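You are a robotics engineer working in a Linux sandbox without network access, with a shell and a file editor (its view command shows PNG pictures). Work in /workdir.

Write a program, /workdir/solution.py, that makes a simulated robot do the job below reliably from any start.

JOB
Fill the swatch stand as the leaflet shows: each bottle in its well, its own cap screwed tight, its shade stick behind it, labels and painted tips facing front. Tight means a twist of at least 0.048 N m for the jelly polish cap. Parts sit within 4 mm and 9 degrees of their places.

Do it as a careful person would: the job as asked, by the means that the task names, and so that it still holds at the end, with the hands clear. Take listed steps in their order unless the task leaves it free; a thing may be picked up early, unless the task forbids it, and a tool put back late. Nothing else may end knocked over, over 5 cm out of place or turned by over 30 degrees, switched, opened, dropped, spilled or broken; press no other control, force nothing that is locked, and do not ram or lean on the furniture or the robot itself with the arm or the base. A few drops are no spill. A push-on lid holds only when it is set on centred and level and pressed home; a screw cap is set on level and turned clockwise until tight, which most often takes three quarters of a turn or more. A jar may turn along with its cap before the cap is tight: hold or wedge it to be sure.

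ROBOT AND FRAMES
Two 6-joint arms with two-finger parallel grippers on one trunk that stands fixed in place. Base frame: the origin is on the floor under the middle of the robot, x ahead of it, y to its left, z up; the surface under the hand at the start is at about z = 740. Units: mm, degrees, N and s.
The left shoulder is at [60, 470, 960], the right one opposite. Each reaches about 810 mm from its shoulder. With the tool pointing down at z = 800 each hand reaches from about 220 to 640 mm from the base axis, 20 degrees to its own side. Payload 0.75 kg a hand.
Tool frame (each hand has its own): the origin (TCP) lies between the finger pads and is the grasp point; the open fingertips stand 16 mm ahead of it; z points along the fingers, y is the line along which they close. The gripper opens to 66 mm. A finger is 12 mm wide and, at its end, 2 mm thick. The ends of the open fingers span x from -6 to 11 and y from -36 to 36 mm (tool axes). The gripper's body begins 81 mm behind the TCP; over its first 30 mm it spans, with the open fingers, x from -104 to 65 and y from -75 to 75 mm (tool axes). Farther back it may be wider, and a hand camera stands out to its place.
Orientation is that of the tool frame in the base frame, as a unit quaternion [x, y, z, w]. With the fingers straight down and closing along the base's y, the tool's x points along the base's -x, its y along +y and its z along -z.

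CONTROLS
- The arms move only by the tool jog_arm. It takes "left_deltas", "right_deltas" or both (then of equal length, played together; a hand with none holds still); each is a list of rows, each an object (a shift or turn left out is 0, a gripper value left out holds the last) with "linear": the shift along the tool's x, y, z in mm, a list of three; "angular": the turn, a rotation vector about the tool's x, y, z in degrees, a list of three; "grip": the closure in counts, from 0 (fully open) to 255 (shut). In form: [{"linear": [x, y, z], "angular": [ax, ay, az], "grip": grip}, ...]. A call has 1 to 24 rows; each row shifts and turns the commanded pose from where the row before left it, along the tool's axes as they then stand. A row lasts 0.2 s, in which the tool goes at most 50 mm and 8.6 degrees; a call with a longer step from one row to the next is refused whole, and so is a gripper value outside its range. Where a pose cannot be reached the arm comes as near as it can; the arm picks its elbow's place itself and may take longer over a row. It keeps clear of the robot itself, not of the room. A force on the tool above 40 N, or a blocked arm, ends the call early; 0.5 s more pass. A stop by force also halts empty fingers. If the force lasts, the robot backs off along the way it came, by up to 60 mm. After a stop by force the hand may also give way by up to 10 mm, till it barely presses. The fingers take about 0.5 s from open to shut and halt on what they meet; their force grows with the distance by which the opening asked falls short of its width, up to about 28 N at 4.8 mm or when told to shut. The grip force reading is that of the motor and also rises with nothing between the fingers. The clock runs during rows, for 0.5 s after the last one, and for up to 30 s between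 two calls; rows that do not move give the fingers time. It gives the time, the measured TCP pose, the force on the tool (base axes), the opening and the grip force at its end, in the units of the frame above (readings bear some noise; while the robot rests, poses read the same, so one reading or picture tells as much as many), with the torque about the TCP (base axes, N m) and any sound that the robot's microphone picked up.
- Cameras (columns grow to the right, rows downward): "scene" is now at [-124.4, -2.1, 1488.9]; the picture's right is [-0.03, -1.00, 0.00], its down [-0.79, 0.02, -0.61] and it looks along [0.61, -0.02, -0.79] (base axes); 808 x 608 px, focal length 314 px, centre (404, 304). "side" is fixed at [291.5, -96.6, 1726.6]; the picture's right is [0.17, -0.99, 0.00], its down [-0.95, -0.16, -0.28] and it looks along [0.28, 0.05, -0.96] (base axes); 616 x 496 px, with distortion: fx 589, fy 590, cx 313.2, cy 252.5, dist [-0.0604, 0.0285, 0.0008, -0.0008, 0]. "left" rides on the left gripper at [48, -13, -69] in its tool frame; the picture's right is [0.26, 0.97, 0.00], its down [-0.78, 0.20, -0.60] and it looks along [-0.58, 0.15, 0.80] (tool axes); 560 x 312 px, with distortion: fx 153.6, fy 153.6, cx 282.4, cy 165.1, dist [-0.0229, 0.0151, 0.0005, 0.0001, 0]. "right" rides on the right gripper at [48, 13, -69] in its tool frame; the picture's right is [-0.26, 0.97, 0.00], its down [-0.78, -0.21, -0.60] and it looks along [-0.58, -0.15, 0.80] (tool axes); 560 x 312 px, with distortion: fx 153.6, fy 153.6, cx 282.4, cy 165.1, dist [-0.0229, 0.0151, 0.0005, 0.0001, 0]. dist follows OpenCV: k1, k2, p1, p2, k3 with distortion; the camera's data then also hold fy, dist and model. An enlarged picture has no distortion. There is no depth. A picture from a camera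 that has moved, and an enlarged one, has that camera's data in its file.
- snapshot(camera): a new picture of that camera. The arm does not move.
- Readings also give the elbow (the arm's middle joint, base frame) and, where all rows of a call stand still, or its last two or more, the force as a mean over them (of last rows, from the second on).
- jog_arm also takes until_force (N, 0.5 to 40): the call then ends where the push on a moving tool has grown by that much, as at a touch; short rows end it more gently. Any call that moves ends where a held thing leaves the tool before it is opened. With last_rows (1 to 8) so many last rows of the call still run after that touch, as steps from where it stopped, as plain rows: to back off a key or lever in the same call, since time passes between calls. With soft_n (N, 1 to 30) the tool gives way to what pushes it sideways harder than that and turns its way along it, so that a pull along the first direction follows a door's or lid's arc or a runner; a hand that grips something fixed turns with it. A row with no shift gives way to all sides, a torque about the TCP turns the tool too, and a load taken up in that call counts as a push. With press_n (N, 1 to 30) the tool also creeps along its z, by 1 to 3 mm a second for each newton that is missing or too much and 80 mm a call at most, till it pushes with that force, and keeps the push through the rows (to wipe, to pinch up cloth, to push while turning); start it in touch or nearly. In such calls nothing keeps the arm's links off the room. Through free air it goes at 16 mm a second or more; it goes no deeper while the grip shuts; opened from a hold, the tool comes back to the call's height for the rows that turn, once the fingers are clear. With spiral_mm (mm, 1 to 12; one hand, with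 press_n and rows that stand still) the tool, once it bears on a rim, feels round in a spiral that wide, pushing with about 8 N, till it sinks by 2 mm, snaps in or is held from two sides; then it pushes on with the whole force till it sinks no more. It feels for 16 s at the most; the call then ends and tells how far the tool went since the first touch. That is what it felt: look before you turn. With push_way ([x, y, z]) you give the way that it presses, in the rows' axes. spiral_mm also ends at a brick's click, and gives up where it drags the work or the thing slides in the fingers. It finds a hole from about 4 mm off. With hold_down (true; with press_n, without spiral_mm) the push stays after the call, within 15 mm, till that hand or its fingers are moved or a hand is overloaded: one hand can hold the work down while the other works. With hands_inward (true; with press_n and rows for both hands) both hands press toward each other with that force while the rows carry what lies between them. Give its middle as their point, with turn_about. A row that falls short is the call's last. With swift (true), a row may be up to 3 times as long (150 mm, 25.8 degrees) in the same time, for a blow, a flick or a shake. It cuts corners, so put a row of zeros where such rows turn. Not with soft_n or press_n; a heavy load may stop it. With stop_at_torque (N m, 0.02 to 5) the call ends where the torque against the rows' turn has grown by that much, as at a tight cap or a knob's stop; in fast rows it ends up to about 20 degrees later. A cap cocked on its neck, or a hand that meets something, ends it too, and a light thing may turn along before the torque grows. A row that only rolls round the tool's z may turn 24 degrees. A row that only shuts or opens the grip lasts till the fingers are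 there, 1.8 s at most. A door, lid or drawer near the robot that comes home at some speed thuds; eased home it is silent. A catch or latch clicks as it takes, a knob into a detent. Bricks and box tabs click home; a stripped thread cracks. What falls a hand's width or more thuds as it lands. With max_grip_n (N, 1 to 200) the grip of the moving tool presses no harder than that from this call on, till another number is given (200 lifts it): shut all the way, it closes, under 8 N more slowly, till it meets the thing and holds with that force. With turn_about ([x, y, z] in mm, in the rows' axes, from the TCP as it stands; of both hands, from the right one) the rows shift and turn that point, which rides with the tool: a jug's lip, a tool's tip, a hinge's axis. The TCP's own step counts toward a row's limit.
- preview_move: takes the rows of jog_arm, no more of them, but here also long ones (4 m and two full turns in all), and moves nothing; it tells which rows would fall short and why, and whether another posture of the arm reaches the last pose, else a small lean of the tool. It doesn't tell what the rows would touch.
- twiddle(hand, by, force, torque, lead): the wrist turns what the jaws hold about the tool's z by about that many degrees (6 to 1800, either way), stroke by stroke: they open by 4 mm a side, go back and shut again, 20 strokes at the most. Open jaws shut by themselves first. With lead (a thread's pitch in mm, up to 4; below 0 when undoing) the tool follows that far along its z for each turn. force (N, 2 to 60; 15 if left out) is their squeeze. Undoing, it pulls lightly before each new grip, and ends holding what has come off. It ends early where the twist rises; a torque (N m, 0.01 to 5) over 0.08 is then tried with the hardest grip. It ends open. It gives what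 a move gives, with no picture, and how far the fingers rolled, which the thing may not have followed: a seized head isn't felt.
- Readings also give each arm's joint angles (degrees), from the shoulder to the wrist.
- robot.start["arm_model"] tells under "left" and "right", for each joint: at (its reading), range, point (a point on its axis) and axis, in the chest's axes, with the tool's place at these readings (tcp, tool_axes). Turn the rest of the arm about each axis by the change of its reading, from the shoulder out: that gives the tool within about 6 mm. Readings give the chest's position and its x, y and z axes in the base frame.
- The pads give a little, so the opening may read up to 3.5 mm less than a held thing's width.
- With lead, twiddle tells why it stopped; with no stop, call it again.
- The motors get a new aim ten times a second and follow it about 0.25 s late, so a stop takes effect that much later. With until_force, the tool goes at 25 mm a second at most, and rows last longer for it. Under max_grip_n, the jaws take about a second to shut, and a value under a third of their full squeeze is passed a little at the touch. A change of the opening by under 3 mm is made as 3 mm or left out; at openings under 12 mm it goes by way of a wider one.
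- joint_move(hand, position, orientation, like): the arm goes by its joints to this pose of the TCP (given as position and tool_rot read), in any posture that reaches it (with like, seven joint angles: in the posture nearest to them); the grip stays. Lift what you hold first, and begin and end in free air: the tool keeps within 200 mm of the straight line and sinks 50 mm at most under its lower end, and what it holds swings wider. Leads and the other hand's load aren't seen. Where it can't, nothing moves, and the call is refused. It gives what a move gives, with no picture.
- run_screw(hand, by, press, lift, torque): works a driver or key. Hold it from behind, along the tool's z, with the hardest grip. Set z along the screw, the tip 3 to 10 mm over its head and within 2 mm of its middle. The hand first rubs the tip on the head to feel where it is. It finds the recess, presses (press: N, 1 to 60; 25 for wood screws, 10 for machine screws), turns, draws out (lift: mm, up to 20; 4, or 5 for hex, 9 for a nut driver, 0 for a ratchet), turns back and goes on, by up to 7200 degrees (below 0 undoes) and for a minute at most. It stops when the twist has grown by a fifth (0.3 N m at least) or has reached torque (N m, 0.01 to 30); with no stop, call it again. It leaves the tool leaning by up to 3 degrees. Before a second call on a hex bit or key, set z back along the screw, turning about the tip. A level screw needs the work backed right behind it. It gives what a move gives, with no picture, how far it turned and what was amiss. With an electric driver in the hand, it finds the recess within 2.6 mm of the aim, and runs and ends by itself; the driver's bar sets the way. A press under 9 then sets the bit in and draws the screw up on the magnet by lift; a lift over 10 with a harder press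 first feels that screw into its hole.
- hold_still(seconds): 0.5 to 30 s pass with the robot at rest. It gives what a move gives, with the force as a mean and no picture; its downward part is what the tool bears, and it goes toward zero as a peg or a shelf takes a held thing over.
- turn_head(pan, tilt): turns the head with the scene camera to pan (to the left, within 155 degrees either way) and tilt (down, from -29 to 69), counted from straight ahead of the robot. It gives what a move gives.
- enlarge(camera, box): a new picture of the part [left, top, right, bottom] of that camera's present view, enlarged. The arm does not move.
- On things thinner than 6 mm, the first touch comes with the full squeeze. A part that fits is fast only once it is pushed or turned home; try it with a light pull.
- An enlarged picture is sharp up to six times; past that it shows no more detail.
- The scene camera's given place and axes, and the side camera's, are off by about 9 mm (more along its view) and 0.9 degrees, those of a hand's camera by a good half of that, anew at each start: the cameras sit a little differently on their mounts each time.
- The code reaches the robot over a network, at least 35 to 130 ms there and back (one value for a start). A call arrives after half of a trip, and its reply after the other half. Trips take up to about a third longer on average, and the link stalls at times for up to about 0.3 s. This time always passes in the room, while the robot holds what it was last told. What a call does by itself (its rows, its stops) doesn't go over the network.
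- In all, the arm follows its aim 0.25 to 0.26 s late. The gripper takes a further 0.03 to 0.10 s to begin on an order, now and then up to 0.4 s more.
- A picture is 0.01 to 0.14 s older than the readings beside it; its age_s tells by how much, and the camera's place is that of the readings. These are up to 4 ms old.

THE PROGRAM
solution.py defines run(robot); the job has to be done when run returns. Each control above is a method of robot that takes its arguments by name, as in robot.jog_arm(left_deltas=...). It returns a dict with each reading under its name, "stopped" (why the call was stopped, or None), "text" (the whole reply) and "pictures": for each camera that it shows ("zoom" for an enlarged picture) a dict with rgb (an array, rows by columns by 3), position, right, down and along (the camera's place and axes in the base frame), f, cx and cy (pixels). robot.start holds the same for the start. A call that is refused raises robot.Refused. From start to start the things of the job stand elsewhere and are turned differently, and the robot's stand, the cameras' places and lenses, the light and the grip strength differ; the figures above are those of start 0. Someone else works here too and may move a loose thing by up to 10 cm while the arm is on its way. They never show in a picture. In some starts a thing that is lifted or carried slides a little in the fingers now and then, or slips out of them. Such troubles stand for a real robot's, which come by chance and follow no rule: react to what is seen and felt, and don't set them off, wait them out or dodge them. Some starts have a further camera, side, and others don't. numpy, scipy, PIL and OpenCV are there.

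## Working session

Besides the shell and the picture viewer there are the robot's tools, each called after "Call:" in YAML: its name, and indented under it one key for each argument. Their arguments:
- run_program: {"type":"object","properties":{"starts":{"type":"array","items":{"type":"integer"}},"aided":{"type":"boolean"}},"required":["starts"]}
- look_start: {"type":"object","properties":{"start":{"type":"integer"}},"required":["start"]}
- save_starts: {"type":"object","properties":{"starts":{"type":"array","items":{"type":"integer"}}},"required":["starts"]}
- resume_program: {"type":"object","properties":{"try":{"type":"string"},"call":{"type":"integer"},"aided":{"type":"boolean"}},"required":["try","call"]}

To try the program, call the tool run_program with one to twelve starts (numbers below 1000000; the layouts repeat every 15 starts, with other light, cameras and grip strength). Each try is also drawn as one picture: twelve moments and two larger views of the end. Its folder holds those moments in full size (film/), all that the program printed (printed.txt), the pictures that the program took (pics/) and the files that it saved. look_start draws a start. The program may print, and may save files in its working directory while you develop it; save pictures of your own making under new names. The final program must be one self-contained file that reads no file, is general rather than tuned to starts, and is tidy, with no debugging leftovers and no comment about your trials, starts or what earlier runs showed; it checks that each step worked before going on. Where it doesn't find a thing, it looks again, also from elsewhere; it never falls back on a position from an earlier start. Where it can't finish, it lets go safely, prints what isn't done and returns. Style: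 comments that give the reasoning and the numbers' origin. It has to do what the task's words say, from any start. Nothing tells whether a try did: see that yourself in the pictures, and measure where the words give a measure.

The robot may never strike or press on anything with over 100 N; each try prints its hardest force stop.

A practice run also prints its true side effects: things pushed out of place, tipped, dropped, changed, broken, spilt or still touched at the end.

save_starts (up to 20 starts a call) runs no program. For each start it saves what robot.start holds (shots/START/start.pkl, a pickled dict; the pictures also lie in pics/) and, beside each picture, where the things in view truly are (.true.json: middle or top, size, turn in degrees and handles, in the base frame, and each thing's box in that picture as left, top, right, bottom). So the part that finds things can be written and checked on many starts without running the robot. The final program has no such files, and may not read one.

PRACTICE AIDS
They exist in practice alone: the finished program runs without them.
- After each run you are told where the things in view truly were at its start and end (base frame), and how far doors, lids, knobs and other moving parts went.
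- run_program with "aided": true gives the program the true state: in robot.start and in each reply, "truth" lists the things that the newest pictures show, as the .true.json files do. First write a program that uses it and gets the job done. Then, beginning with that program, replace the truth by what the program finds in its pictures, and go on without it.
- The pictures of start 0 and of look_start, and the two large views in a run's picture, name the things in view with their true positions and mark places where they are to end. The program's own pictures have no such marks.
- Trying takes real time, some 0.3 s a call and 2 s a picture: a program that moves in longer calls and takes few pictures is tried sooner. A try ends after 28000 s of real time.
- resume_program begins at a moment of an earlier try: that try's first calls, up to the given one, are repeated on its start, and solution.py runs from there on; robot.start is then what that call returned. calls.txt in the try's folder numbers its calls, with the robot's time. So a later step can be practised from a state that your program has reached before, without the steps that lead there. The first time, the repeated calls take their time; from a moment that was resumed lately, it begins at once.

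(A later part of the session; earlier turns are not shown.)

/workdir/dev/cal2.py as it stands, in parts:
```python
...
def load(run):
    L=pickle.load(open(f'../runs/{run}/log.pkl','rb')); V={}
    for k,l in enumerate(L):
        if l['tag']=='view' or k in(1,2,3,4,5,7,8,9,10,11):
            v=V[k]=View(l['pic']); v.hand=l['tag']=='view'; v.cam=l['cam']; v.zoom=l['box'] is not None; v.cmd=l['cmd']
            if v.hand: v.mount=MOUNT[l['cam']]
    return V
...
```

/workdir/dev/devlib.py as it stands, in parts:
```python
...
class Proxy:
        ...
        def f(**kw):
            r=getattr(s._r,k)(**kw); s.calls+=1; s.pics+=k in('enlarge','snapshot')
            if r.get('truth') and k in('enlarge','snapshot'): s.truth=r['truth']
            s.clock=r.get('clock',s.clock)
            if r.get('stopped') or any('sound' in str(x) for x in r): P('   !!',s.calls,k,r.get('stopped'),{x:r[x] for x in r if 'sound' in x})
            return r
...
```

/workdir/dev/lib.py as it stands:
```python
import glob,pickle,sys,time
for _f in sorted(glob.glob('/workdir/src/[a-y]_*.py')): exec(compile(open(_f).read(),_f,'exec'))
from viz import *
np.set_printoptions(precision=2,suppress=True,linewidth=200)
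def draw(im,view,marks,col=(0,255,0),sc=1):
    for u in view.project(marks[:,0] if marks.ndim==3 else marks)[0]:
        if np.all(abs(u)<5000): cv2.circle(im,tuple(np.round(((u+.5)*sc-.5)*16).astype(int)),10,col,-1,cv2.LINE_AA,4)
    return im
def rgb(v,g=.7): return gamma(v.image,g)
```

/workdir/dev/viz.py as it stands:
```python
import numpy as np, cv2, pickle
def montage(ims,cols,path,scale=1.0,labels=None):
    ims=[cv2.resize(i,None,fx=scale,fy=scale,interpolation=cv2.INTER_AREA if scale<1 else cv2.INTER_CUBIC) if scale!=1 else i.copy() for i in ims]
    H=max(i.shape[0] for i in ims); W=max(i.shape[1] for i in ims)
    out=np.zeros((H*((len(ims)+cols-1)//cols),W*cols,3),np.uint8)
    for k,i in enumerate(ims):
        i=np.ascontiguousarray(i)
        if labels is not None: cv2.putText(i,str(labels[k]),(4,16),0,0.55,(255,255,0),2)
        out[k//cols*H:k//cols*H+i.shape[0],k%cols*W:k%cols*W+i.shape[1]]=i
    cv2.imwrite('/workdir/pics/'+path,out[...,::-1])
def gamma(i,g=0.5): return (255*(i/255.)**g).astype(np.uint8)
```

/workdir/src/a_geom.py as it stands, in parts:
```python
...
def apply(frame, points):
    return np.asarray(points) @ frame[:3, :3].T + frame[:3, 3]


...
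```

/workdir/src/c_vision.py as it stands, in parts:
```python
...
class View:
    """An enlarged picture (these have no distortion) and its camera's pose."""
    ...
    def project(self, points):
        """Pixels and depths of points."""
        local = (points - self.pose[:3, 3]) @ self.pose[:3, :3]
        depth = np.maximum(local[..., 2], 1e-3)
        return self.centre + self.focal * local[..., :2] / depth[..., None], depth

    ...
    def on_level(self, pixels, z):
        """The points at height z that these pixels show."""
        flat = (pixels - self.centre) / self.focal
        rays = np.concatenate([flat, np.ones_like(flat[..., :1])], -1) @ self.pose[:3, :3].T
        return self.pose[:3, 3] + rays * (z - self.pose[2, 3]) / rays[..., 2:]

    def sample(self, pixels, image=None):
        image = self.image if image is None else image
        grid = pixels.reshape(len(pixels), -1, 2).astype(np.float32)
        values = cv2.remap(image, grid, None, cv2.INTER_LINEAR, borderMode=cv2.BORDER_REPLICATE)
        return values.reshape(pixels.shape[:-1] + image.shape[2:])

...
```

Call:
run_program:
  starts: [100,101,102,103,104,105,106,109,110,111,112,113]
  aided: true

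```text
start 100: the program ran to its end; ended at 9 s after 9 calls; force stops 0; side effects: none; picture: runs/015_start100/film.png
truly, at the start (base frame, mm): jelly polish bottle middle [523.0, 187.0, 768.0], turned -90.0 degrees; shade stick middle [616.0, -243.0, 800.0], turned -90.0 degrees; jelly polish bottle middle [486.0, 139.0, 768.0], turned -152.0 degrees; shade stick middle [616.0, 190.0, 800.0], turned -90.0 degrees; jelly polish bottle middle [523.0, 232.0, 768.0], turned -90.0 degrees; shade stick middle [616.0, -329.0, 800.0], turned -90.0 degrees; jelly polish bottle middle [473.0, 232.0, 768.0], turned -90.0 degrees; shade stick middle [616.0, 233.0, 800.0], turned -90.0 degrees; jelly polish bottle middle [528.0, 132.0, 768.0], turned 104.0 degrees; shade stick middle [616.0, 147.0, 800.0], turned -90.0 degrees; jelly polish bottle middle [473.0, 187.0, 768.0], turned -90.0 degrees; shade stick middle [616.0, -286.0, 800.0], turned -90.0 degrees; jelly polish cap middle [473.0, -328.0, 782.0], turned -90.0 degrees; jelly polish cap middle [523.0, -283.0, 782.0], turned -90.0 degrees; jelly polish cap middle [473.0, -238.0, 782.0], turned -90.0 degrees; jelly polish cap middle [523.0, -328.0, 782.0], turned -90.0 degrees
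truly, at the end (base frame, mm): jelly polish bottle middle [523.0, 187.0, 768.0], turned -90.0 degrees; shade stick middle [616.0, -243.0, 800.0], turned -90.0 degrees; jelly polish bottle middle [486.0, 139.0, 768.0], turned -152.0 degrees; shade stick middle [616.0, 190.0, 800.0], turned -90.0 degrees; jelly polish bottle middle [523.0, 232.0, 768.0], turned -90.0 degrees; shade stick middle [616.0, -329.0, 800.0], turned -90.0 degrees; jelly polish bottle middle [473.0, 232.0, 768.0], turned -90.0 degrees; shade stick middle [616.0, 233.0, 800.0], turned -90.0 degrees; jelly polish bottle middle [528.0, 132.0, 768.0], turned 104.0 degrees; shade stick middle [616.0, 147.0, 800.0], turned -90.0 degrees; jelly polish bottle middle [473.0, 187.0, 768.0], turned -90.0 degrees; shade stick middle [616.0, -286.0, 800.0], turned -90.0 degrees; jelly polish cap middle [473.0, -328.0, 782.0], turned -90.0 degrees; jelly polish cap middle [523.0, -283.0, 782.0], turned -90.0 degrees; jelly polish cap middle [473.0, -238.0, 782.0], turned -90.0 degrees; jelly polish cap middle [523.0, -328.0, 782.0], turned -90.0 degrees

start 101: the program ran to its end; ended at 9 s after 9 calls; force stops 0; side effects: none; picture: runs/015_start101/film.png
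truly, at the start (base frame, mm): jelly polish bottle middle [523.0, 137.0, 768.0], turned -90.0 degrees; shade stick middle [616.0, -293.0, 800.0], turned -90.0 degrees; jelly polish bottle middle [473.0, 92.0, 768.0], turned -90.0 degrees; shade stick middle [616.0, 140.0, 800.0], turned -90.0 degrees; jelly polish bottle middle [541.0, 198.0, 768.0], turned 11.0 degrees; shade stick middle [616.0, -379.0, 800.0], turned -90.0 degrees; jelly polish bottle middle [473.0, 182.0, 768.0], turned -90.0 degrees; shade stick middle [616.0, 183.0, 800.0], turned -90.0 degrees; jelly polish bottle middle [523.0, 92.0, 768.0], turned -90.0 degrees; shade stick middle [616.0, 97.0, 800.0], turned -90.0 degrees; jelly polish bottle middle [473.0, 137.0, 768.0], turned -90.0 degrees; shade stick middle [616.0, -336.0, 800.0], turned -90.0 degrees; jelly polish cap middle [473.0, -378.0, 782.0], turned -90.0 degrees; jelly polish cap middle [523.0, -333.0, 782.0], turned -90.0 degrees; jelly polish cap middle [473.0, -288.0, 782.0], turned -90.0 degrees; jelly polish cap middle [523.0, -378.0, 782.0], turned -90.0 degrees
truly, at the end (base frame, mm): jelly polish bottle middle [523.0, 137.0, 768.0], turned -90.0 degrees; shade stick middle [616.0, -293.0, 800.0], turned -90.0 degrees; jelly polish bottle middle [473.0, 92.0, 768.0], turned -90.0 degrees; shade stick middle [616.0, 140.0, 800.0], turned -90.0 degrees; jelly polish bottle middle [541.0, 198.0, 768.0], turned 11.0 degrees; shade stick middle [616.0, -379.0, 800.0], turned -90.0 degrees; jelly polish bottle middle [473.0, 182.0, 768.0], turned -90.0 degrees; shade stick middle [616.0, 183.0, 800.0], turned -90.0 degrees; jelly polish bottle middle [523.0, 92.0, 768.0], turned -90.0 degrees; shade stick middle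 [616.0, 97.0, 800.0], turned -90.0 degrees; jelly polish bottle middle [473.0, 137.0, 768.0], turned -90.0 degrees; shade stick middle [616.0, -336.0, 800.0], turned -90.0 degrees; jelly polish cap middle [473.0, -378.0, 782.0], turned -90.0 degrees; jelly polish cap middle [523.0, -333.0, 782.0], turned -90.0 degrees; jelly polish cap middle [473.0, -288.0, 782.0], turned -90.0 degrees; jelly polish cap middle [523.0, -378.0, 782.0], turned -90.0 degrees

start 102: the program ran to its end; ended at 10 s after 9 calls; force stops 0; side effects: none; picture: runs/015_start102/film.png
truly, at the start (base frame, mm): jelly polish bottle middle [573.0, 187.0, 768.0], turned -90.0 degrees; shade stick middle [666.0, -243.0, 800.0], turned -90.0 degrees; jelly polish bottle middle [528.0, 124.0, 768.0], turned -127.0 degrees; shade stick middle [666.0, 190.0, 800.0], turned -90.0 degrees; jelly polish bottle middle [573.0, 232.0, 768.0], turned -90.0 degrees; shade stick middle [666.0, -329.0, 800.0], turned -90.0 degrees; jelly polish bottle middle [523.0, 232.0, 768.0], turned -90.0 degrees; shade stick middle [666.0, 233.0, 800.0], turned -90.0 degrees; jelly polish bottle middle [578.0, 130.0, 768.0], turned -5.0 degrees; shade stick middle [666.0, 147.0, 800.0], turned -90.0 degrees; jelly polish bottle middle [523.0, 187.0, 768.0], turned -90.0 degrees; shade stick middle [666.0, -286.0, 800.0], turned -90.0 degrees; jelly polish cap middle [523.0, -328.0, 782.0], turned -90.0 degrees; jelly polish cap middle [573.0, -283.0, 782.0], turned -90.0 degrees; jelly polish cap middle [523.0, -238.0, 782.0], turned -90.0 degrees; jelly polish cap middle [573.0, -328.0, 782.0], turned -90.0 degrees
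truly, at the end (base frame, mm): jelly polish bottle middle [573.0, 187.0, 768.0], turned -90.0 degrees; shade stick middle [666.0, -243.0, 800.0], turned -90.0 degrees; jelly polish bottle middle [528.0, 124.0, 768.0], turned -127.0 degrees; shade stick middle [666.0, 190.0, 800.0], turned -90.0 degrees; jelly polish bottle middle [573.0, 232.0, 768.0], turned -90.0 degrees; shade stick middle [666.0, -329.0, 800.0], turned -90.0 degrees; jelly polish bottle middle [523.0, 232.0, 768.0], turned -90.0 degrees; shade stick middle [666.0, 233.0, 800.0], turned -90.0 degrees; jelly polish bottle middle [578.0, 130.0, 768.0], turned -5.0 degrees; shade stick middle [666.0, 147.0, 800.0], turned -90.0 degrees; jelly polish bottle middle [523.0, 187.0, 768.0], turned -90.0 degrees; shade stick middle [666.0, -286.0, 800.0], turned -90.0 degrees; jelly polish cap middle [523.0, -328.0, 782.0], turned -90.0 degrees; jelly polish cap middle [573.0, -283.0, 782.0], turned -90.0 degrees; jelly polish cap middle [523.0, -238.0, 782.0], turned -90.0 degrees; jelly polish cap middle [573.0, -328.0, 782.0], turned -90.0 degrees

start 103: the program ran to its end; ended at 10 s after 9 calls; force stops 0; side effects: none; picture: runs/015_start103/film.png
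truly, at the start (base frame, mm): jelly polish bottle middle [573.0, 187.0, 768.0], turned -90.0 degrees; shade stick middle [666.0, -243.0, 800.0], turned -90.0 degrees; jelly polish bottle middle [523.0, 142.0, 768.0], turned -90.0 degrees; shade stick middle [666.0, 190.0, 800.0], turned -90.0 degrees; jelly polish bottle middle [573.0, 232.0, 768.0], turned -90.0 degrees; shade stick middle [666.0, -329.0, 800.0], turned -90.0 degrees; jelly polish bottle middle [523.0, 232.0, 768.0], turned -90.0 degrees; shade stick middle [666.0, 233.0, 800.0], turned -90.0 degrees; jelly polish bottle middle [588.0, 147.0, 768.0], turned 129.0 degrees; shade stick middle [666.0, 147.0, 800.0], turned -90.0 degrees; jelly polish bottle middle [504.0, 192.0, 768.0], turned -15.0 degrees; shade stick middle [666.0, -286.0, 800.0], turned -90.0 degrees; jelly polish cap middle [523.0, -328.0, 782.0], turned -90.0 degrees; jelly polish cap middle [573.0, -283.0, 782.0], turned -90.0 degrees; jelly polish cap middle [523.0, -238.0, 782.0], turned -90.0 degrees; jelly polish cap middle [573.0, -328.0, 782.0], turned -90.0 degrees
truly, at the end (base frame, mm): jelly polish bottle middle [573.0, 187.0, 768.0], turned -90.0 degrees; shade stick middle [666.0, -243.0, 800.0], turned -90.0 degrees; jelly polish bottle middle [523.0, 142.0, 768.0], turned -90.0 degrees; shade stick middle [666.0, 190.0, 800.0], turned -90.0 degrees; jelly polish bottle middle [573.0, 232.0, 768.0], turned -90.0 degrees; shade stick middle [666.0, -329.0, 800.0], turned -90.0 degrees; jelly polish bottle middle [523.0, 232.0, 768.0], turned -90.0 degrees; shade stick middle [666.0, 233.0, 800.0], turned -90.0 degrees; jelly polish bottle middle [588.0, 147.0, 768.0], turned 129.0 degrees; shade stick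 middle [666.0, 147.0, 800.0], turned -90.0 degrees; jelly polish bottle middle [504.0, 192.0, 768.0], turned -15.0 degrees; shade stick middle [666.0, -286.0, 800.0], turned -90.0 degrees; jelly polish cap middle [523.0, -328.0, 782.0], turned -90.0 degrees; jelly polish cap middle [573.0, -283.0, 782.0], turned -90.0 degrees; jelly polish cap middle [523.0, -238.0, 782.0], turned -90.0 degrees; jelly polish cap middle [573.0, -328.0, 782.0], turned -90.0 degrees

start 104: the program ran to its end; ended at 10 s after 9 calls; force stops 0; side effects: none; picture: runs/015_start104/film.png
truly, at the start (base frame, mm): jelly polish bottle middle [573.0, 187.0, 768.0], turned -90.0 degrees; shade stick middle [666.0, -243.0, 800.0], turned -90.0 degrees; jelly polish bottle middle [523.0, 142.0, 768.0], turned -90.0 degrees; shade stick middle [666.0, 190.0, 800.0], turned -90.0 degrees; jelly polish bottle middle [557.0, 232.0, 768.0], turned 4.0 degrees; shade stick middle [666.0, -329.0, 800.0], turned -90.0 degrees; jelly polish bottle middle [523.0, 232.0, 768.0], turned -90.0 degrees; shade stick middle [666.0, 233.0, 800.0], turned -90.0 degrees; jelly polish bottle middle [573.0, 142.0, 768.0], turned -90.0 degrees; shade stick middle [666.0, 147.0, 800.0], turned -90.0 degrees; jelly polish bottle middle [509.0, 181.0, 768.0], turned 33.0 degrees; shade stick middle [666.0, -286.0, 800.0], turned -90.0 degrees; jelly polish cap middle [523.0, -328.0, 782.0], turned -90.0 degrees; jelly polish cap middle [573.0, -283.0, 782.0], turned -90.0 degrees; jelly polish cap middle [523.0, -238.0, 782.0], turned -90.0 degrees; jelly polish cap middle [573.0, -328.0, 782.0], turned -90.0 degrees
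truly, at the end (base frame, mm): jelly polish bottle middle [573.0, 187.0, 768.0], turned -90.0 degrees; shade stick middle [666.0, -243.0, 800.0], turned -90.0 degrees; jelly polish bottle middle [523.0, 142.0, 768.0], turned -90.0 degrees; shade stick middle [666.0, 190.0, 800.0], turned -90.0 degrees; jelly polish bottle middle [557.0, 232.0, 768.0], turned 4.0 degrees; shade stick middle [666.0, -329.0, 800.0], turned -90.0 degrees; jelly polish bottle middle [523.0, 232.0, 768.0], turned -90.0 degrees; shade stick middle [666.0, 233.0, 800.0], turned -90.0 degrees; jelly polish bottle middle [573.0, 142.0, 768.0], turned -90.0 degrees; shade stick middle [666.0, 147.0, 800.0], turned -90.0 degrees; jelly polish bottle middle [509.0, 181.0, 768.0], turned 33.0 degrees; shade stick middle [666.0, -286.0, 800.0], turned -90.0 degrees; jelly polish cap middle [523.0, -328.0, 782.0], turned -90.0 degrees; jelly polish cap middle [573.0, -283.0, 782.0], turned -90.0 degrees; jelly polish cap middle [523.0, -238.0, 782.0], turned -90.0 degrees; jelly polish cap middle [573.0, -328.0, 782.0], turned -90.0 degrees

start 105: the program ran to its end; ended at 10 s after 9 calls; force stops 0; side effects: none; picture: runs/015_start105/film.png
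truly, at the start (base frame, mm): jelly polish bottle middle [523.0, 187.0, 768.0], turned -90.0 degrees; shade stick middle [616.0, -243.0, 800.0], turned -90.0 degrees; jelly polish bottle middle [473.0, 142.0, 768.0], turned -90.0 degrees; shade stick middle [616.0, 190.0, 800.0], turned -90.0 degrees; jelly polish bottle middle [523.0, 232.0, 768.0], turned -90.0 degrees; shade stick middle [616.0, -329.0, 800.0], turned -90.0 degrees; jelly polish bottle middle [487.0, 225.0, 768.0], turned -157.0 degrees; shade stick middle [616.0, 233.0, 800.0], turned -90.0 degrees; jelly polish bottle middle [523.0, 142.0, 768.0], turned -90.0 degrees; shade stick middle [616.0, 147.0, 800.0], turned -90.0 degrees; jelly polish bottle middle [473.0, 187.0, 768.0], turned -90.0 degrees; shade stick middle [616.0, -286.0, 800.0], turned -90.0 degrees; jelly polish cap middle [473.0, -328.0, 782.0], turned -90.0 degrees; jelly polish cap middle [523.0, -283.0, 782.0], turned -90.0 degrees; jelly polish cap middle [473.0, -238.0, 782.0], turned -90.0 degrees; jelly polish cap middle [523.0, -328.0, 782.0], turned -90.0 degrees
truly, at the end (base frame, mm): jelly polish bottle middle [523.0, 187.0, 768.0], turned -90.0 degrees; shade stick middle [616.0, -243.0, 800.0], turned -90.0 degrees; jelly polish bottle middle [473.0, 142.0, 768.0], turned -90.0 degrees; shade stick middle [616.0, 190.0, 800.0], turned -90.0 degrees; jelly polish bottle middle [523.0, 232.0, 768.0], turned -90.0 degrees; shade stick middle [616.0, -329.0, 800.0], turned -90.0 degrees; jelly polish bottle middle [487.0, 225.0, 768.0], turned -157.0 degrees; shade stick middle [616.0, 233.0, 800.0], turned -90.0 degrees; jelly polish bottle middle [523.0, 142.0, 768.0], turned -90.0 degrees; shade stick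 middle [616.0, 147.0, 800.0], turned -90.0 degrees; jelly polish bottle middle [473.0, 187.0, 768.0], turned -90.0 degrees; shade stick middle [616.0, -286.0, 800.0], turned -90.0 degrees; jelly polish cap middle [473.0, -328.0, 782.0], turned -90.0 degrees; jelly polish cap middle [523.0, -283.0, 782.0], turned -90.0 degrees; jelly polish cap middle [473.0, -238.0, 782.0], turned -90.0 degrees; jelly polish cap middle [523.0, -328.0, 782.0], turned -90.0 degrees

start 106: the program ran to its end; ended at 9 s after 9 calls; force stops 0; side effects: none; picture: runs/015_start106/film.png
truly, at the start (base frame, mm): jelly polish bottle middle [523.0, 187.0, 768.0], turned -90.0 degrees; shade stick middle [616.0, -243.0, 800.0], turned -90.0 degrees; jelly polish bottle middle [473.0, 142.0, 768.0], turned -90.0 degrees; shade stick middle [616.0, 190.0, 800.0], turned -90.0 degrees; jelly polish bottle middle [543.0, 229.0, 768.0], turned -20.0 degrees; shade stick middle [616.0, -329.0, 800.0], turned -90.0 degrees; jelly polish bottle middle [473.0, 232.0, 768.0], turned -90.0 degrees; shade stick middle [616.0, 233.0, 800.0], turned -90.0 degrees; jelly polish bottle middle [523.0, 142.0, 768.0], turned -90.0 degrees; shade stick middle [616.0, 147.0, 800.0], turned -90.0 degrees; jelly polish bottle middle [473.0, 187.0, 768.0], turned -90.0 degrees; shade stick middle [616.0, -286.0, 800.0], turned -90.0 degrees; jelly polish cap middle [473.0, -328.0, 782.0], turned -90.0 degrees; jelly polish cap middle [523.0, -283.0, 782.0], turned -90.0 degrees; jelly polish cap middle [473.0, -238.0, 782.0], turned -90.0 degrees; jelly polish cap middle [523.0, -328.0, 782.0], turned -90.0 degrees
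truly, at the end (base frame, mm): jelly polish bottle middle [523.0, 187.0, 768.0], turned -90.0 degrees; shade stick middle [616.0, -243.0, 800.0], turned -90.0 degrees; jelly polish bottle middle [473.0, 142.0, 768.0], turned -90.0 degrees; shade stick middle [616.0, 190.0, 800.0], turned -90.0 degrees; jelly polish bottle middle [543.0, 229.0, 768.0], turned -20.0 degrees; shade stick middle [616.0, -329.0, 800.0], turned -90.0 degrees; jelly polish bottle middle [473.0, 232.0, 768.0], turned -90.0 degrees; shade stick middle [616.0, 233.0, 800.0], turned -90.0 degrees; jelly polish bottle middle [523.0, 142.0, 768.0], turned -90.0 degrees; shade stick middle [616.0, 147.0, 800.0], turned -90.0 degrees; jelly polish bottle middle [473.0, 187.0, 768.0], turned -90.0 degrees; shade stick middle [616.0, -286.0, 800.0], turned -90.0 degrees; jelly polish cap middle [473.0, -328.0, 782.0], turned -90.0 degrees; jelly polish cap middle [523.0, -283.0, 782.0], turned -90.0 degrees; jelly polish cap middle [473.0, -238.0, 782.0], turned -90.0 degrees; jelly polish cap middle [523.0, -328.0, 782.0], turned -90.0 degrees

start 109: the program ran to its end; ended at 9 s after 9 calls; force stops 0; side effects: none; picture: runs/015_start109/film.png
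truly, at the start (base frame, mm): jelly polish bottle middle [523.0, 187.0, 768.0], turned -90.0 degrees; shade stick middle [616.0, -243.0, 800.0], turned -90.0 degrees; jelly polish bottle middle [473.0, 142.0, 768.0], turned -90.0 degrees; shade stick middle [616.0, 190.0, 800.0], turned -90.0 degrees; jelly polish bottle middle [523.0, 232.0, 768.0], turned -90.0 degrees; shade stick middle [616.0, -329.0, 800.0], turned -90.0 degrees; jelly polish bottle middle [473.0, 232.0, 768.0], turned -90.0 degrees; shade stick middle [616.0, 233.0, 800.0], turned -90.0 degrees; jelly polish bottle middle [526.0, 131.0, 768.0], turned -104.0 degrees; shade stick middle [616.0, 147.0, 800.0], turned -90.0 degrees; jelly polish bottle middle [473.0, 187.0, 768.0], turned -90.0 degrees; shade stick middle [616.0, -286.0, 800.0], turned -90.0 degrees; jelly polish cap middle [473.0, -328.0, 782.0], turned -90.0 degrees; jelly polish cap middle [523.0, -283.0, 782.0], turned -90.0 degrees; jelly polish cap middle [473.0, -238.0, 782.0], turned -90.0 degrees; jelly polish cap middle [523.0, -328.0, 782.0], turned -90.0 degrees
truly, at the end (base frame, mm): jelly polish bottle middle [523.0, 187.0, 768.0], turned -90.0 degrees; shade stick middle [616.0, -243.0, 800.0], turned -90.0 degrees; jelly polish bottle middle [473.0, 142.0, 768.0], turned -90.0 degrees; shade stick middle [616.0, 190.0, 800.0], turned -90.0 degrees; jelly polish bottle middle [523.0, 232.0, 768.0], turned -90.0 degrees; shade stick middle [616.0, -329.0, 800.0], turned -90.0 degrees; jelly polish bottle middle [473.0, 232.0, 768.0], turned -90.0 degrees; shade stick middle [616.0, 233.0, 800.0], turned -90.0 degrees; jelly polish bottle middle [526.0, 131.0, 768.0], turned -104.0 degrees; shade stick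 middle [616.0, 147.0, 800.0], turned -90.0 degrees; jelly polish bottle middle [473.0, 187.0, 768.0], turned -90.0 degrees; shade stick middle [616.0, -286.0, 800.0], turned -90.0 degrees; jelly polish cap middle [473.0, -328.0, 782.0], turned -90.0 degrees; jelly polish cap middle [523.0, -283.0, 782.0], turned -90.0 degrees; jelly polish cap middle [473.0, -238.0, 782.0], turned -90.0 degrees; jelly polish cap middle [523.0, -328.0, 782.0], turned -90.0 degrees

start 110: the program ran to its end; ended at 10 s after 9 calls; force stops 0; side effects: none; picture: runs/015_start110/film.png
truly, at the start (base frame, mm): jelly polish bottle middle [523.0, 187.0, 768.0], turned -90.0 degrees; shade stick middle [616.0, -243.0, 800.0], turned -90.0 degrees; jelly polish bottle middle [458.0, 136.0, 768.0], turned 175.0 degrees; shade stick middle [616.0, 190.0, 800.0], turned -90.0 degrees; jelly polish bottle middle [523.0, 232.0, 768.0], turned -90.0 degrees; shade stick middle [616.0, -329.0, 800.0], turned -90.0 degrees; jelly polish bottle middle [473.0, 232.0, 768.0], turned -90.0 degrees; shade stick middle [616.0, 233.0, 800.0], turned -90.0 degrees; jelly polish bottle middle [523.0, 142.0, 768.0], turned -90.0 degrees; shade stick middle [616.0, 147.0, 800.0], turned -90.0 degrees; jelly polish bottle middle [473.0, 187.0, 768.0], turned -90.0 degrees; shade stick middle [616.0, -286.0, 800.0], turned -90.0 degrees; jelly polish cap middle [473.0, -328.0, 782.0], turned -90.0 degrees; jelly polish cap middle [523.0, -283.0, 782.0], turned -90.0 degrees; jelly polish cap middle [473.0, -238.0, 782.0], turned -90.0 degrees; jelly polish cap middle [523.0, -328.0, 782.0], turned -90.0 degrees
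truly, at the end (base frame, mm): jelly polish bottle middle [523.0, 187.0, 768.0], turned -90.0 degrees; shade stick middle [616.0, -243.0, 800.0], turned -90.0 degrees; jelly polish bottle middle [458.0, 136.0, 768.0], turned 175.0 degrees; shade stick middle [616.0, 190.0, 800.0], turned -90.0 degrees; jelly polish bottle middle [523.0, 232.0, 768.0], turned -90.0 degrees; shade stick middle [616.0, -329.0, 800.0], turned -90.0 degrees; jelly polish bottle middle [473.0, 232.0, 768.0], turned -90.0 degrees; shade stick middle [616.0, 233.0, 800.0], turned -90.0 degrees; jelly polish bottle middle [523.0, 142.0, 768.0], turned -90.0 degrees; shade stick middle [616.0, 147.0, 800.0], turned -90.0 degrees; jelly polish bottle middle [473.0, 187.0, 768.0], turned -90.0 degrees; shade stick middle [616.0, -286.0, 800.0], turned -90.0 degrees; jelly polish cap middle [473.0, -328.0, 782.0], turned -90.0 degrees; jelly polish cap middle [523.0, -283.0, 782.0], turned -90.0 degrees; jelly polish cap middle [473.0, -238.0, 782.0], turned -90.0 degrees; jelly polish cap middle [523.0, -328.0, 782.0], turned -90.0 degrees

start 111: the program ran to its end; ended at 10 s after 9 calls; force stops 0; side effects: none; picture: runs/015_start111/film.png
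truly, at the start (base frame, mm): jelly polish bottle middle [523.0, 187.0, 768.0], turned -90.0 degrees; shade stick middle [616.0, -243.0, 800.0], turned -90.0 degrees; jelly polish bottle middle [473.0, 142.0, 768.0], turned -90.0 degrees; shade stick middle [616.0, 190.0, 800.0], turned -90.0 degrees; jelly polish bottle middle [523.0, 232.0, 768.0], turned -90.0 degrees; shade stick middle [616.0, -329.0, 800.0], turned -90.0 degrees; jelly polish bottle middle [473.0, 232.0, 768.0], turned -90.0 degrees; shade stick middle [616.0, 233.0, 800.0], turned -90.0 degrees; jelly polish bottle middle [510.0, 129.0, 768.0], turned -134.0 degrees; shade stick middle [616.0, 147.0, 800.0], turned -90.0 degrees; jelly polish bottle middle [473.0, 187.0, 768.0], turned -90.0 degrees; shade stick middle [616.0, -286.0, 800.0], turned -90.0 degrees; jelly polish cap middle [473.0, -328.0, 782.0], turned -90.0 degrees; jelly polish cap middle [523.0, -283.0, 782.0], turned -90.0 degrees; jelly polish cap middle [473.0, -238.0, 782.0], turned -90.0 degrees; jelly polish cap middle [523.0, -328.0, 782.0], turned -90.0 degrees
truly, at the end (base frame, mm): jelly polish bottle middle [523.0, 187.0, 768.0], turned -90.0 degrees; shade stick middle [616.0, -243.0, 800.0], turned -90.0 degrees; jelly polish bottle middle [473.0, 142.0, 768.0], turned -90.0 degrees; shade stick middle [616.0, 190.0, 800.0], turned -90.0 degrees; jelly polish bottle middle [523.0, 232.0, 768.0], turned -90.0 degrees; shade stick middle [616.0, -329.0, 800.0], turned -90.0 degrees; jelly polish bottle middle [473.0, 232.0, 768.0], turned -90.0 degrees; shade stick middle [616.0, 233.0, 800.0], turned -90.0 degrees; jelly polish bottle middle [510.0, 129.0, 768.0], turned -134.0 degrees; shade stick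 middle [616.0, 147.0, 800.0], turned -90.0 degrees; jelly polish bottle middle [473.0, 187.0, 768.0], turned -90.0 degrees; shade stick middle [616.0, -286.0, 800.0], turned -90.0 degrees; jelly polish cap middle [473.0, -328.0, 782.0], turned -90.0 degrees; jelly polish cap middle [523.0, -283.0, 782.0], turned -90.0 degrees; jelly polish cap middle [473.0, -238.0, 782.0], turned -90.0 degrees; jelly polish cap middle [523.0, -328.0, 782.0], turned -90.0 degrees

start 112: the program ran to its end; ended at 10 s after 9 calls; force stops 0; side effects: none; picture: runs/015_start112/film.png
truly, at the start (base frame, mm): jelly polish bottle middle [523.0, 187.0, 768.0], turned -90.0 degrees; shade stick middle [616.0, -243.0, 800.0], turned -90.0 degrees; jelly polish bottle middle [489.0, 148.0, 768.0], turned -161.0 degrees; shade stick middle [616.0, 190.0, 800.0], turned -90.0 degrees; jelly polish bottle middle [513.0, 248.0, 768.0], turned -143.0 degrees; shade stick middle [616.0, -329.0, 800.0], turned -90.0 degrees; jelly polish bottle middle [473.0, 232.0, 768.0], turned -90.0 degrees; shade stick middle [616.0, 233.0, 800.0], turned -90.0 degrees; jelly polish bottle middle [523.0, 142.0, 768.0], turned -90.0 degrees; shade stick middle [616.0, 147.0, 800.0], turned -90.0 degrees; jelly polish bottle middle [473.0, 187.0, 768.0], turned -90.0 degrees; shade stick middle [616.0, -286.0, 800.0], turned -90.0 degrees; jelly polish cap middle [473.0, -328.0, 782.0], turned -90.0 degrees; jelly polish cap middle [523.0, -283.0, 782.0], turned -90.0 degrees; jelly polish cap middle [473.0, -238.0, 782.0], turned -90.0 degrees; jelly polish cap middle [523.0, -328.0, 782.0], turned -90.0 degrees
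truly, at the end (base frame, mm): jelly polish bottle middle [523.0, 187.0, 768.0], turned -90.0 degrees; shade stick middle [616.0, -243.0, 800.0], turned -90.0 degrees; jelly polish bottle middle [489.0, 148.0, 768.0], turned -161.0 degrees; shade stick middle [616.0, 190.0, 800.0], turned -90.0 degrees; jelly polish bottle middle [513.0, 248.0, 768.0], turned -143.0 degrees; shade stick middle [616.0, -329.0, 800.0], turned -90.0 degrees; jelly polish bottle middle [473.0, 232.0, 768.0], turned -90.0 degrees; shade stick middle [616.0, 233.0, 800.0], turned -90.0 degrees; jelly polish bottle middle [523.0, 142.0, 768.0], turned -90.0 degrees; shade stick middle [616.0, 147.0, 800.0], turned -90.0 degrees; jelly polish bottle middle [473.0, 187.0, 768.0], turned -90.0 degrees; shade stick middle [616.0, -286.0, 800.0], turned -90.0 degrees; jelly polish cap middle [473.0, -328.0, 782.0], turned -90.0 degrees; jelly polish cap middle [523.0, -283.0, 782.0], turned -90.0 degrees; jelly polish cap middle [473.0, -238.0, 782.0], turned -90.0 degrees; jelly polish cap middle [523.0, -328.0, 782.0], turned -90.0 degrees

start 113: the program ran to its end; ended at 10 s after 9 calls; force stops 0; side effects: none; picture: runs/015_start113/film.png
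truly, at the start (base frame, mm): jelly polish bottle middle [523.0, 187.0, 768.0], turned -90.0 degrees; shade stick middle [616.0, -243.0, 800.0], turned -90.0 degrees; jelly polish bottle middle [482.0, 126.0, 768.0], turned 61.0 degrees; shade stick middle [616.0, 190.0, 800.0], turned -90.0 degrees; jelly polish bottle middle [523.0, 232.0, 768.0], turned -90.0 degrees; shade stick middle [616.0, -329.0, 800.0], turned -90.0 degrees; jelly polish bottle middle [473.0, 232.0, 768.0], turned -90.0 degrees; shade stick middle [616.0, 233.0, 800.0], turned -90.0 degrees; jelly polish bottle middle [523.0, 142.0, 768.0], turned -90.0 degrees; shade stick middle [616.0, 147.0, 800.0], turned -90.0 degrees; jelly polish bottle middle [473.0, 187.0, 768.0], turned -90.0 degrees; shade stick middle [616.0, -286.0, 800.0], turned -90.0 degrees; jelly polish cap middle [473.0, -328.0, 782.0], turned -90.0 degrees; jelly polish cap middle [523.0, -283.0, 782.0], turned -90.0 degrees; jelly polish cap middle [473.0, -238.0, 782.0], turned -90.0 degrees; jelly polish cap middle [542.0, -387.0, 749.0], turned 90.0 degrees
truly, at the end (base frame, mm): jelly polish bottle middle [523.0, 187.0, 768.0], turned -90.0 degrees; shade stick middle [616.0, -243.0, 800.0], turned -90.0 degrees; jelly polish bottle middle [482.0, 126.0, 768.0], turned 61.0 degrees; shade stick middle [616.0, 190.0, 800.0], turned -90.0 degrees; jelly polish bottle middle [523.0, 232.0, 768.0], turned -90.0 degrees; shade stick middle [616.0, -329.0, 800.0], turned -90.0 degrees; jelly polish bottle middle [473.0, 232.0, 768.0], turned -90.0 degrees; shade stick middle [616.0, 233.0, 800.0], turned -90.0 degrees; jelly polish bottle middle [523.0, 142.0, 768.0], turned -90.0 degrees; shade stick middle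 [616.0, 147.0, 800.0], turned -90.0 degrees; jelly polish bottle middle [473.0, 187.0, 768.0], turned -90.0 degrees; shade stick middle [616.0, -286.0, 800.0], turned -90.0 degrees; jelly polish cap middle [473.0, -328.0, 782.0], turned -90.0 degrees; jelly polish cap middle [523.0, -283.0, 782.0], turned -90.0 degrees; jelly polish cap middle [473.0, -238.0, 782.0], turned -90.0 degrees; jelly polish cap middle [542.0, -387.0, 749.0], turned 90.0 degrees
```

```bash
cd /workdir; tail -qn1 runs/015_*/out.txt | tr '\n' ' '; ls -l --time-style=full-iso runs/015_*/scene.pkl | awk '{print $7,$9}'
```

```text
time 9.64 time 9.45 time 9.97 time 12.12 time 11.37 time 11.59 time 10.97 time 11.01 time 11.48 time 11.12 time 9.85 time 11.91 23:03:07.064523398 runs/015_start100/scene.pkl
23:03:05.732523458 runs/015_start101/scene.pkl
23:03:07.260523389 runs/015_start102/scene.pkl
23:02:51.848524081 runs/015_start103/scene.pkl
23:02:51.628524091 runs/015_start104/scene.pkl
23:02:50.836524127 runs/015_start105/scene.pkl
23:02:34.456524862 runs/015_start106/scene.pkl
23:02:49.836524172 runs/015_start109/scene.pkl
23:02:35.108524833 runs/015_start110/scene.pkl
23:02:34.616524855 runs/015_start111/scene.pkl
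23:03:06.120523440 runs/015_start112/scene.pkl
23:02:35.308524824 runs/015_start113/scene.pkl
```

```bash
cd /workdir/dev; cat > s0.py <<'E'
from lib import *
D={int(f.split('start')[1].split('/')[0]):pickle.load(open(f,'rb')) for f in sorted(glob.glob('../runs/015_*/scene.pkl'))}
ims=[D[113]['wide']['rgb'],D[113]['R']['rgb'],D[102]['wide']['rgb'],D[100]['L']['rgb']]
montage(ims,2,'a.png')
ims=[D[k]['kit']['rgb'][170:400,60:750] for k in D]
montage(ims,2,'b.png',labels=list(D))
E
python s0.py
```

```text
(no output)
```

View /workdir/pics/a.png

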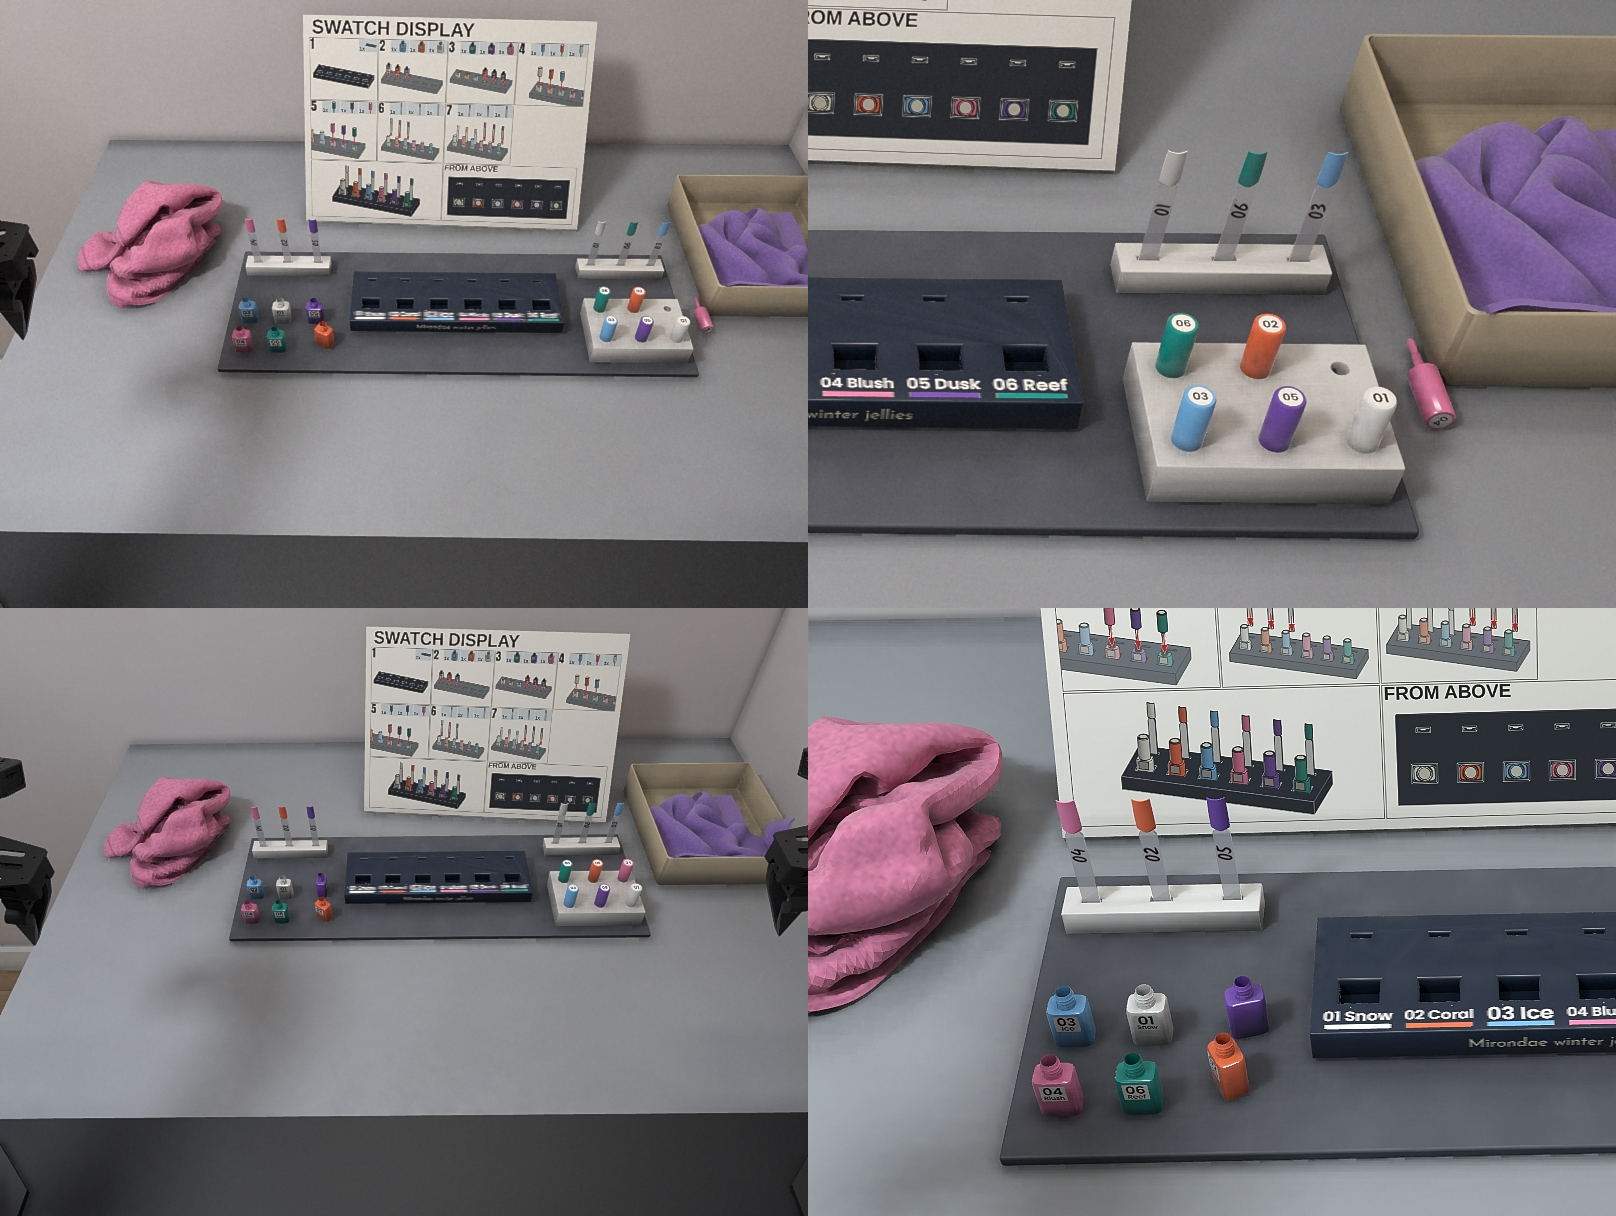

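View /workdir/pics/b.png

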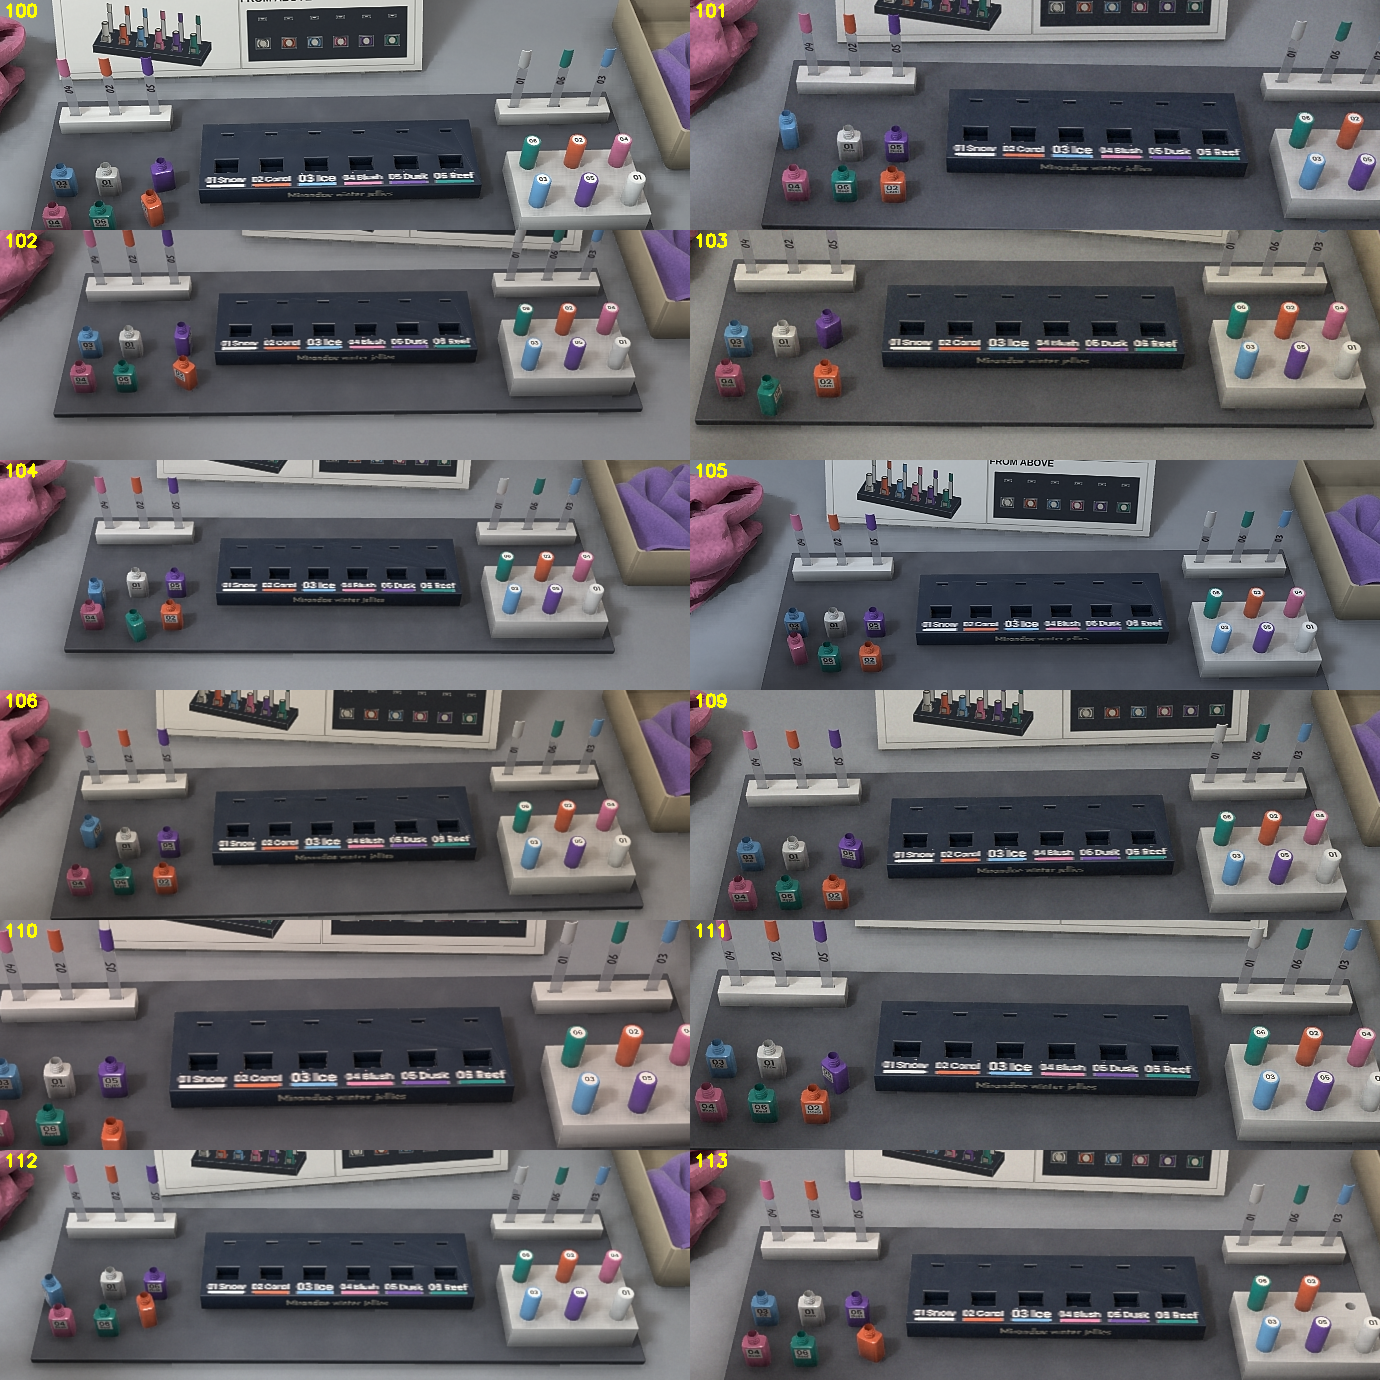

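```bash
cd /workdir/dev; cat >> lib.py <<'E'
def load_view(path):
    d=pickle.load(open(path,'rb')); v=View(dict(rgb=d['rgb'],f=d['f'],cx=d['c'][0]+.5,cy=d['c'][1]+.5),d['pose']); v.d=d; return v
E
cat > s1.py <<'E'
from lib import *
def face(v,T,x,ys,zs,k=8):
    Y_,Z_=np.meshgrid(np.arange(ys[1],ys[0],-1/k),np.arange(zs[1],zs[0],-1/k)); pts=apply(T,np.dstack([np.full_like(Y_,x),Y_,Z_]))
    im=gamma(v.sample(v.project(pts)[0]).clip(0,255),.7).copy()
    for z in range(int(zs[0]),int(zs[1])):
        if z%5==0: r=int((zs[1]-z)*k); im[r:r+1,:14]=(255,0,0); cv2.putText(im,str(z),(16,r+4),0,.35,(255,0,0),1)
    for y in range(int(ys[0]),int(ys[1])):
        if y%5==0: c=int((ys[1]-y)*k); im[-10:,c:c+1]=(255,0,0)
    return im
ims=[]
for f,n,x,zs in (('011_start2/v005','bottle 01 Snow',-8,(-4,44)),('011_start2/v008','bottle 01 Snow',-8,(-4,44)),('011_start2/v019','bottle 02 Coral',-8,(-4,44)),('014_start2/v008','stick 03 Ice',-.8,(-4,104)),('014_start2/v026','stick 06 Reef',-.8,(-4,104)),('014_start2/v032','stick 06 Reef',-.8,(-4,104)),('014_start2/v036','stick 01 Snow',-.8,(-4,104)),('014_start2/v015','stick 03 Ice',-.8,(-4,104))):
    v=load_view(f'../runs/{f}.pkl'); ims.append(face(v,v.d['parts'][n],x,(-14,14),zs))
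montage(ims,8,'a.png')
D=pickle.load(open('../runs/015_start113/scene.pkl','rb')); v=View(D['R'])
for px,z in (((1452-808,385),740),((1432-808,395),748),((1440-808,420),748),((1412-808,342),748),((1615-808,386),740),((1340-808,110),740),((1418-808,538),740)): print(px,v.on_level(np.array(px,float),z))
E
python s1.py
```

```text
(644, 385) [ 528.79 -421.47  740.  ]
(624, 395) [ 514.81 -404.15  748.  ]
(632, 420) [ 497.27 -403.57  748.  ]
(604, 342) [ 553.44 -403.73  748.  ]
(807, 386) [ 527.92 -510.85  740.  ]
(532, 110) [ 758.98 -415.8   740.  ]
(610, 538) [ 425.68 -374.72  740.  ]
```

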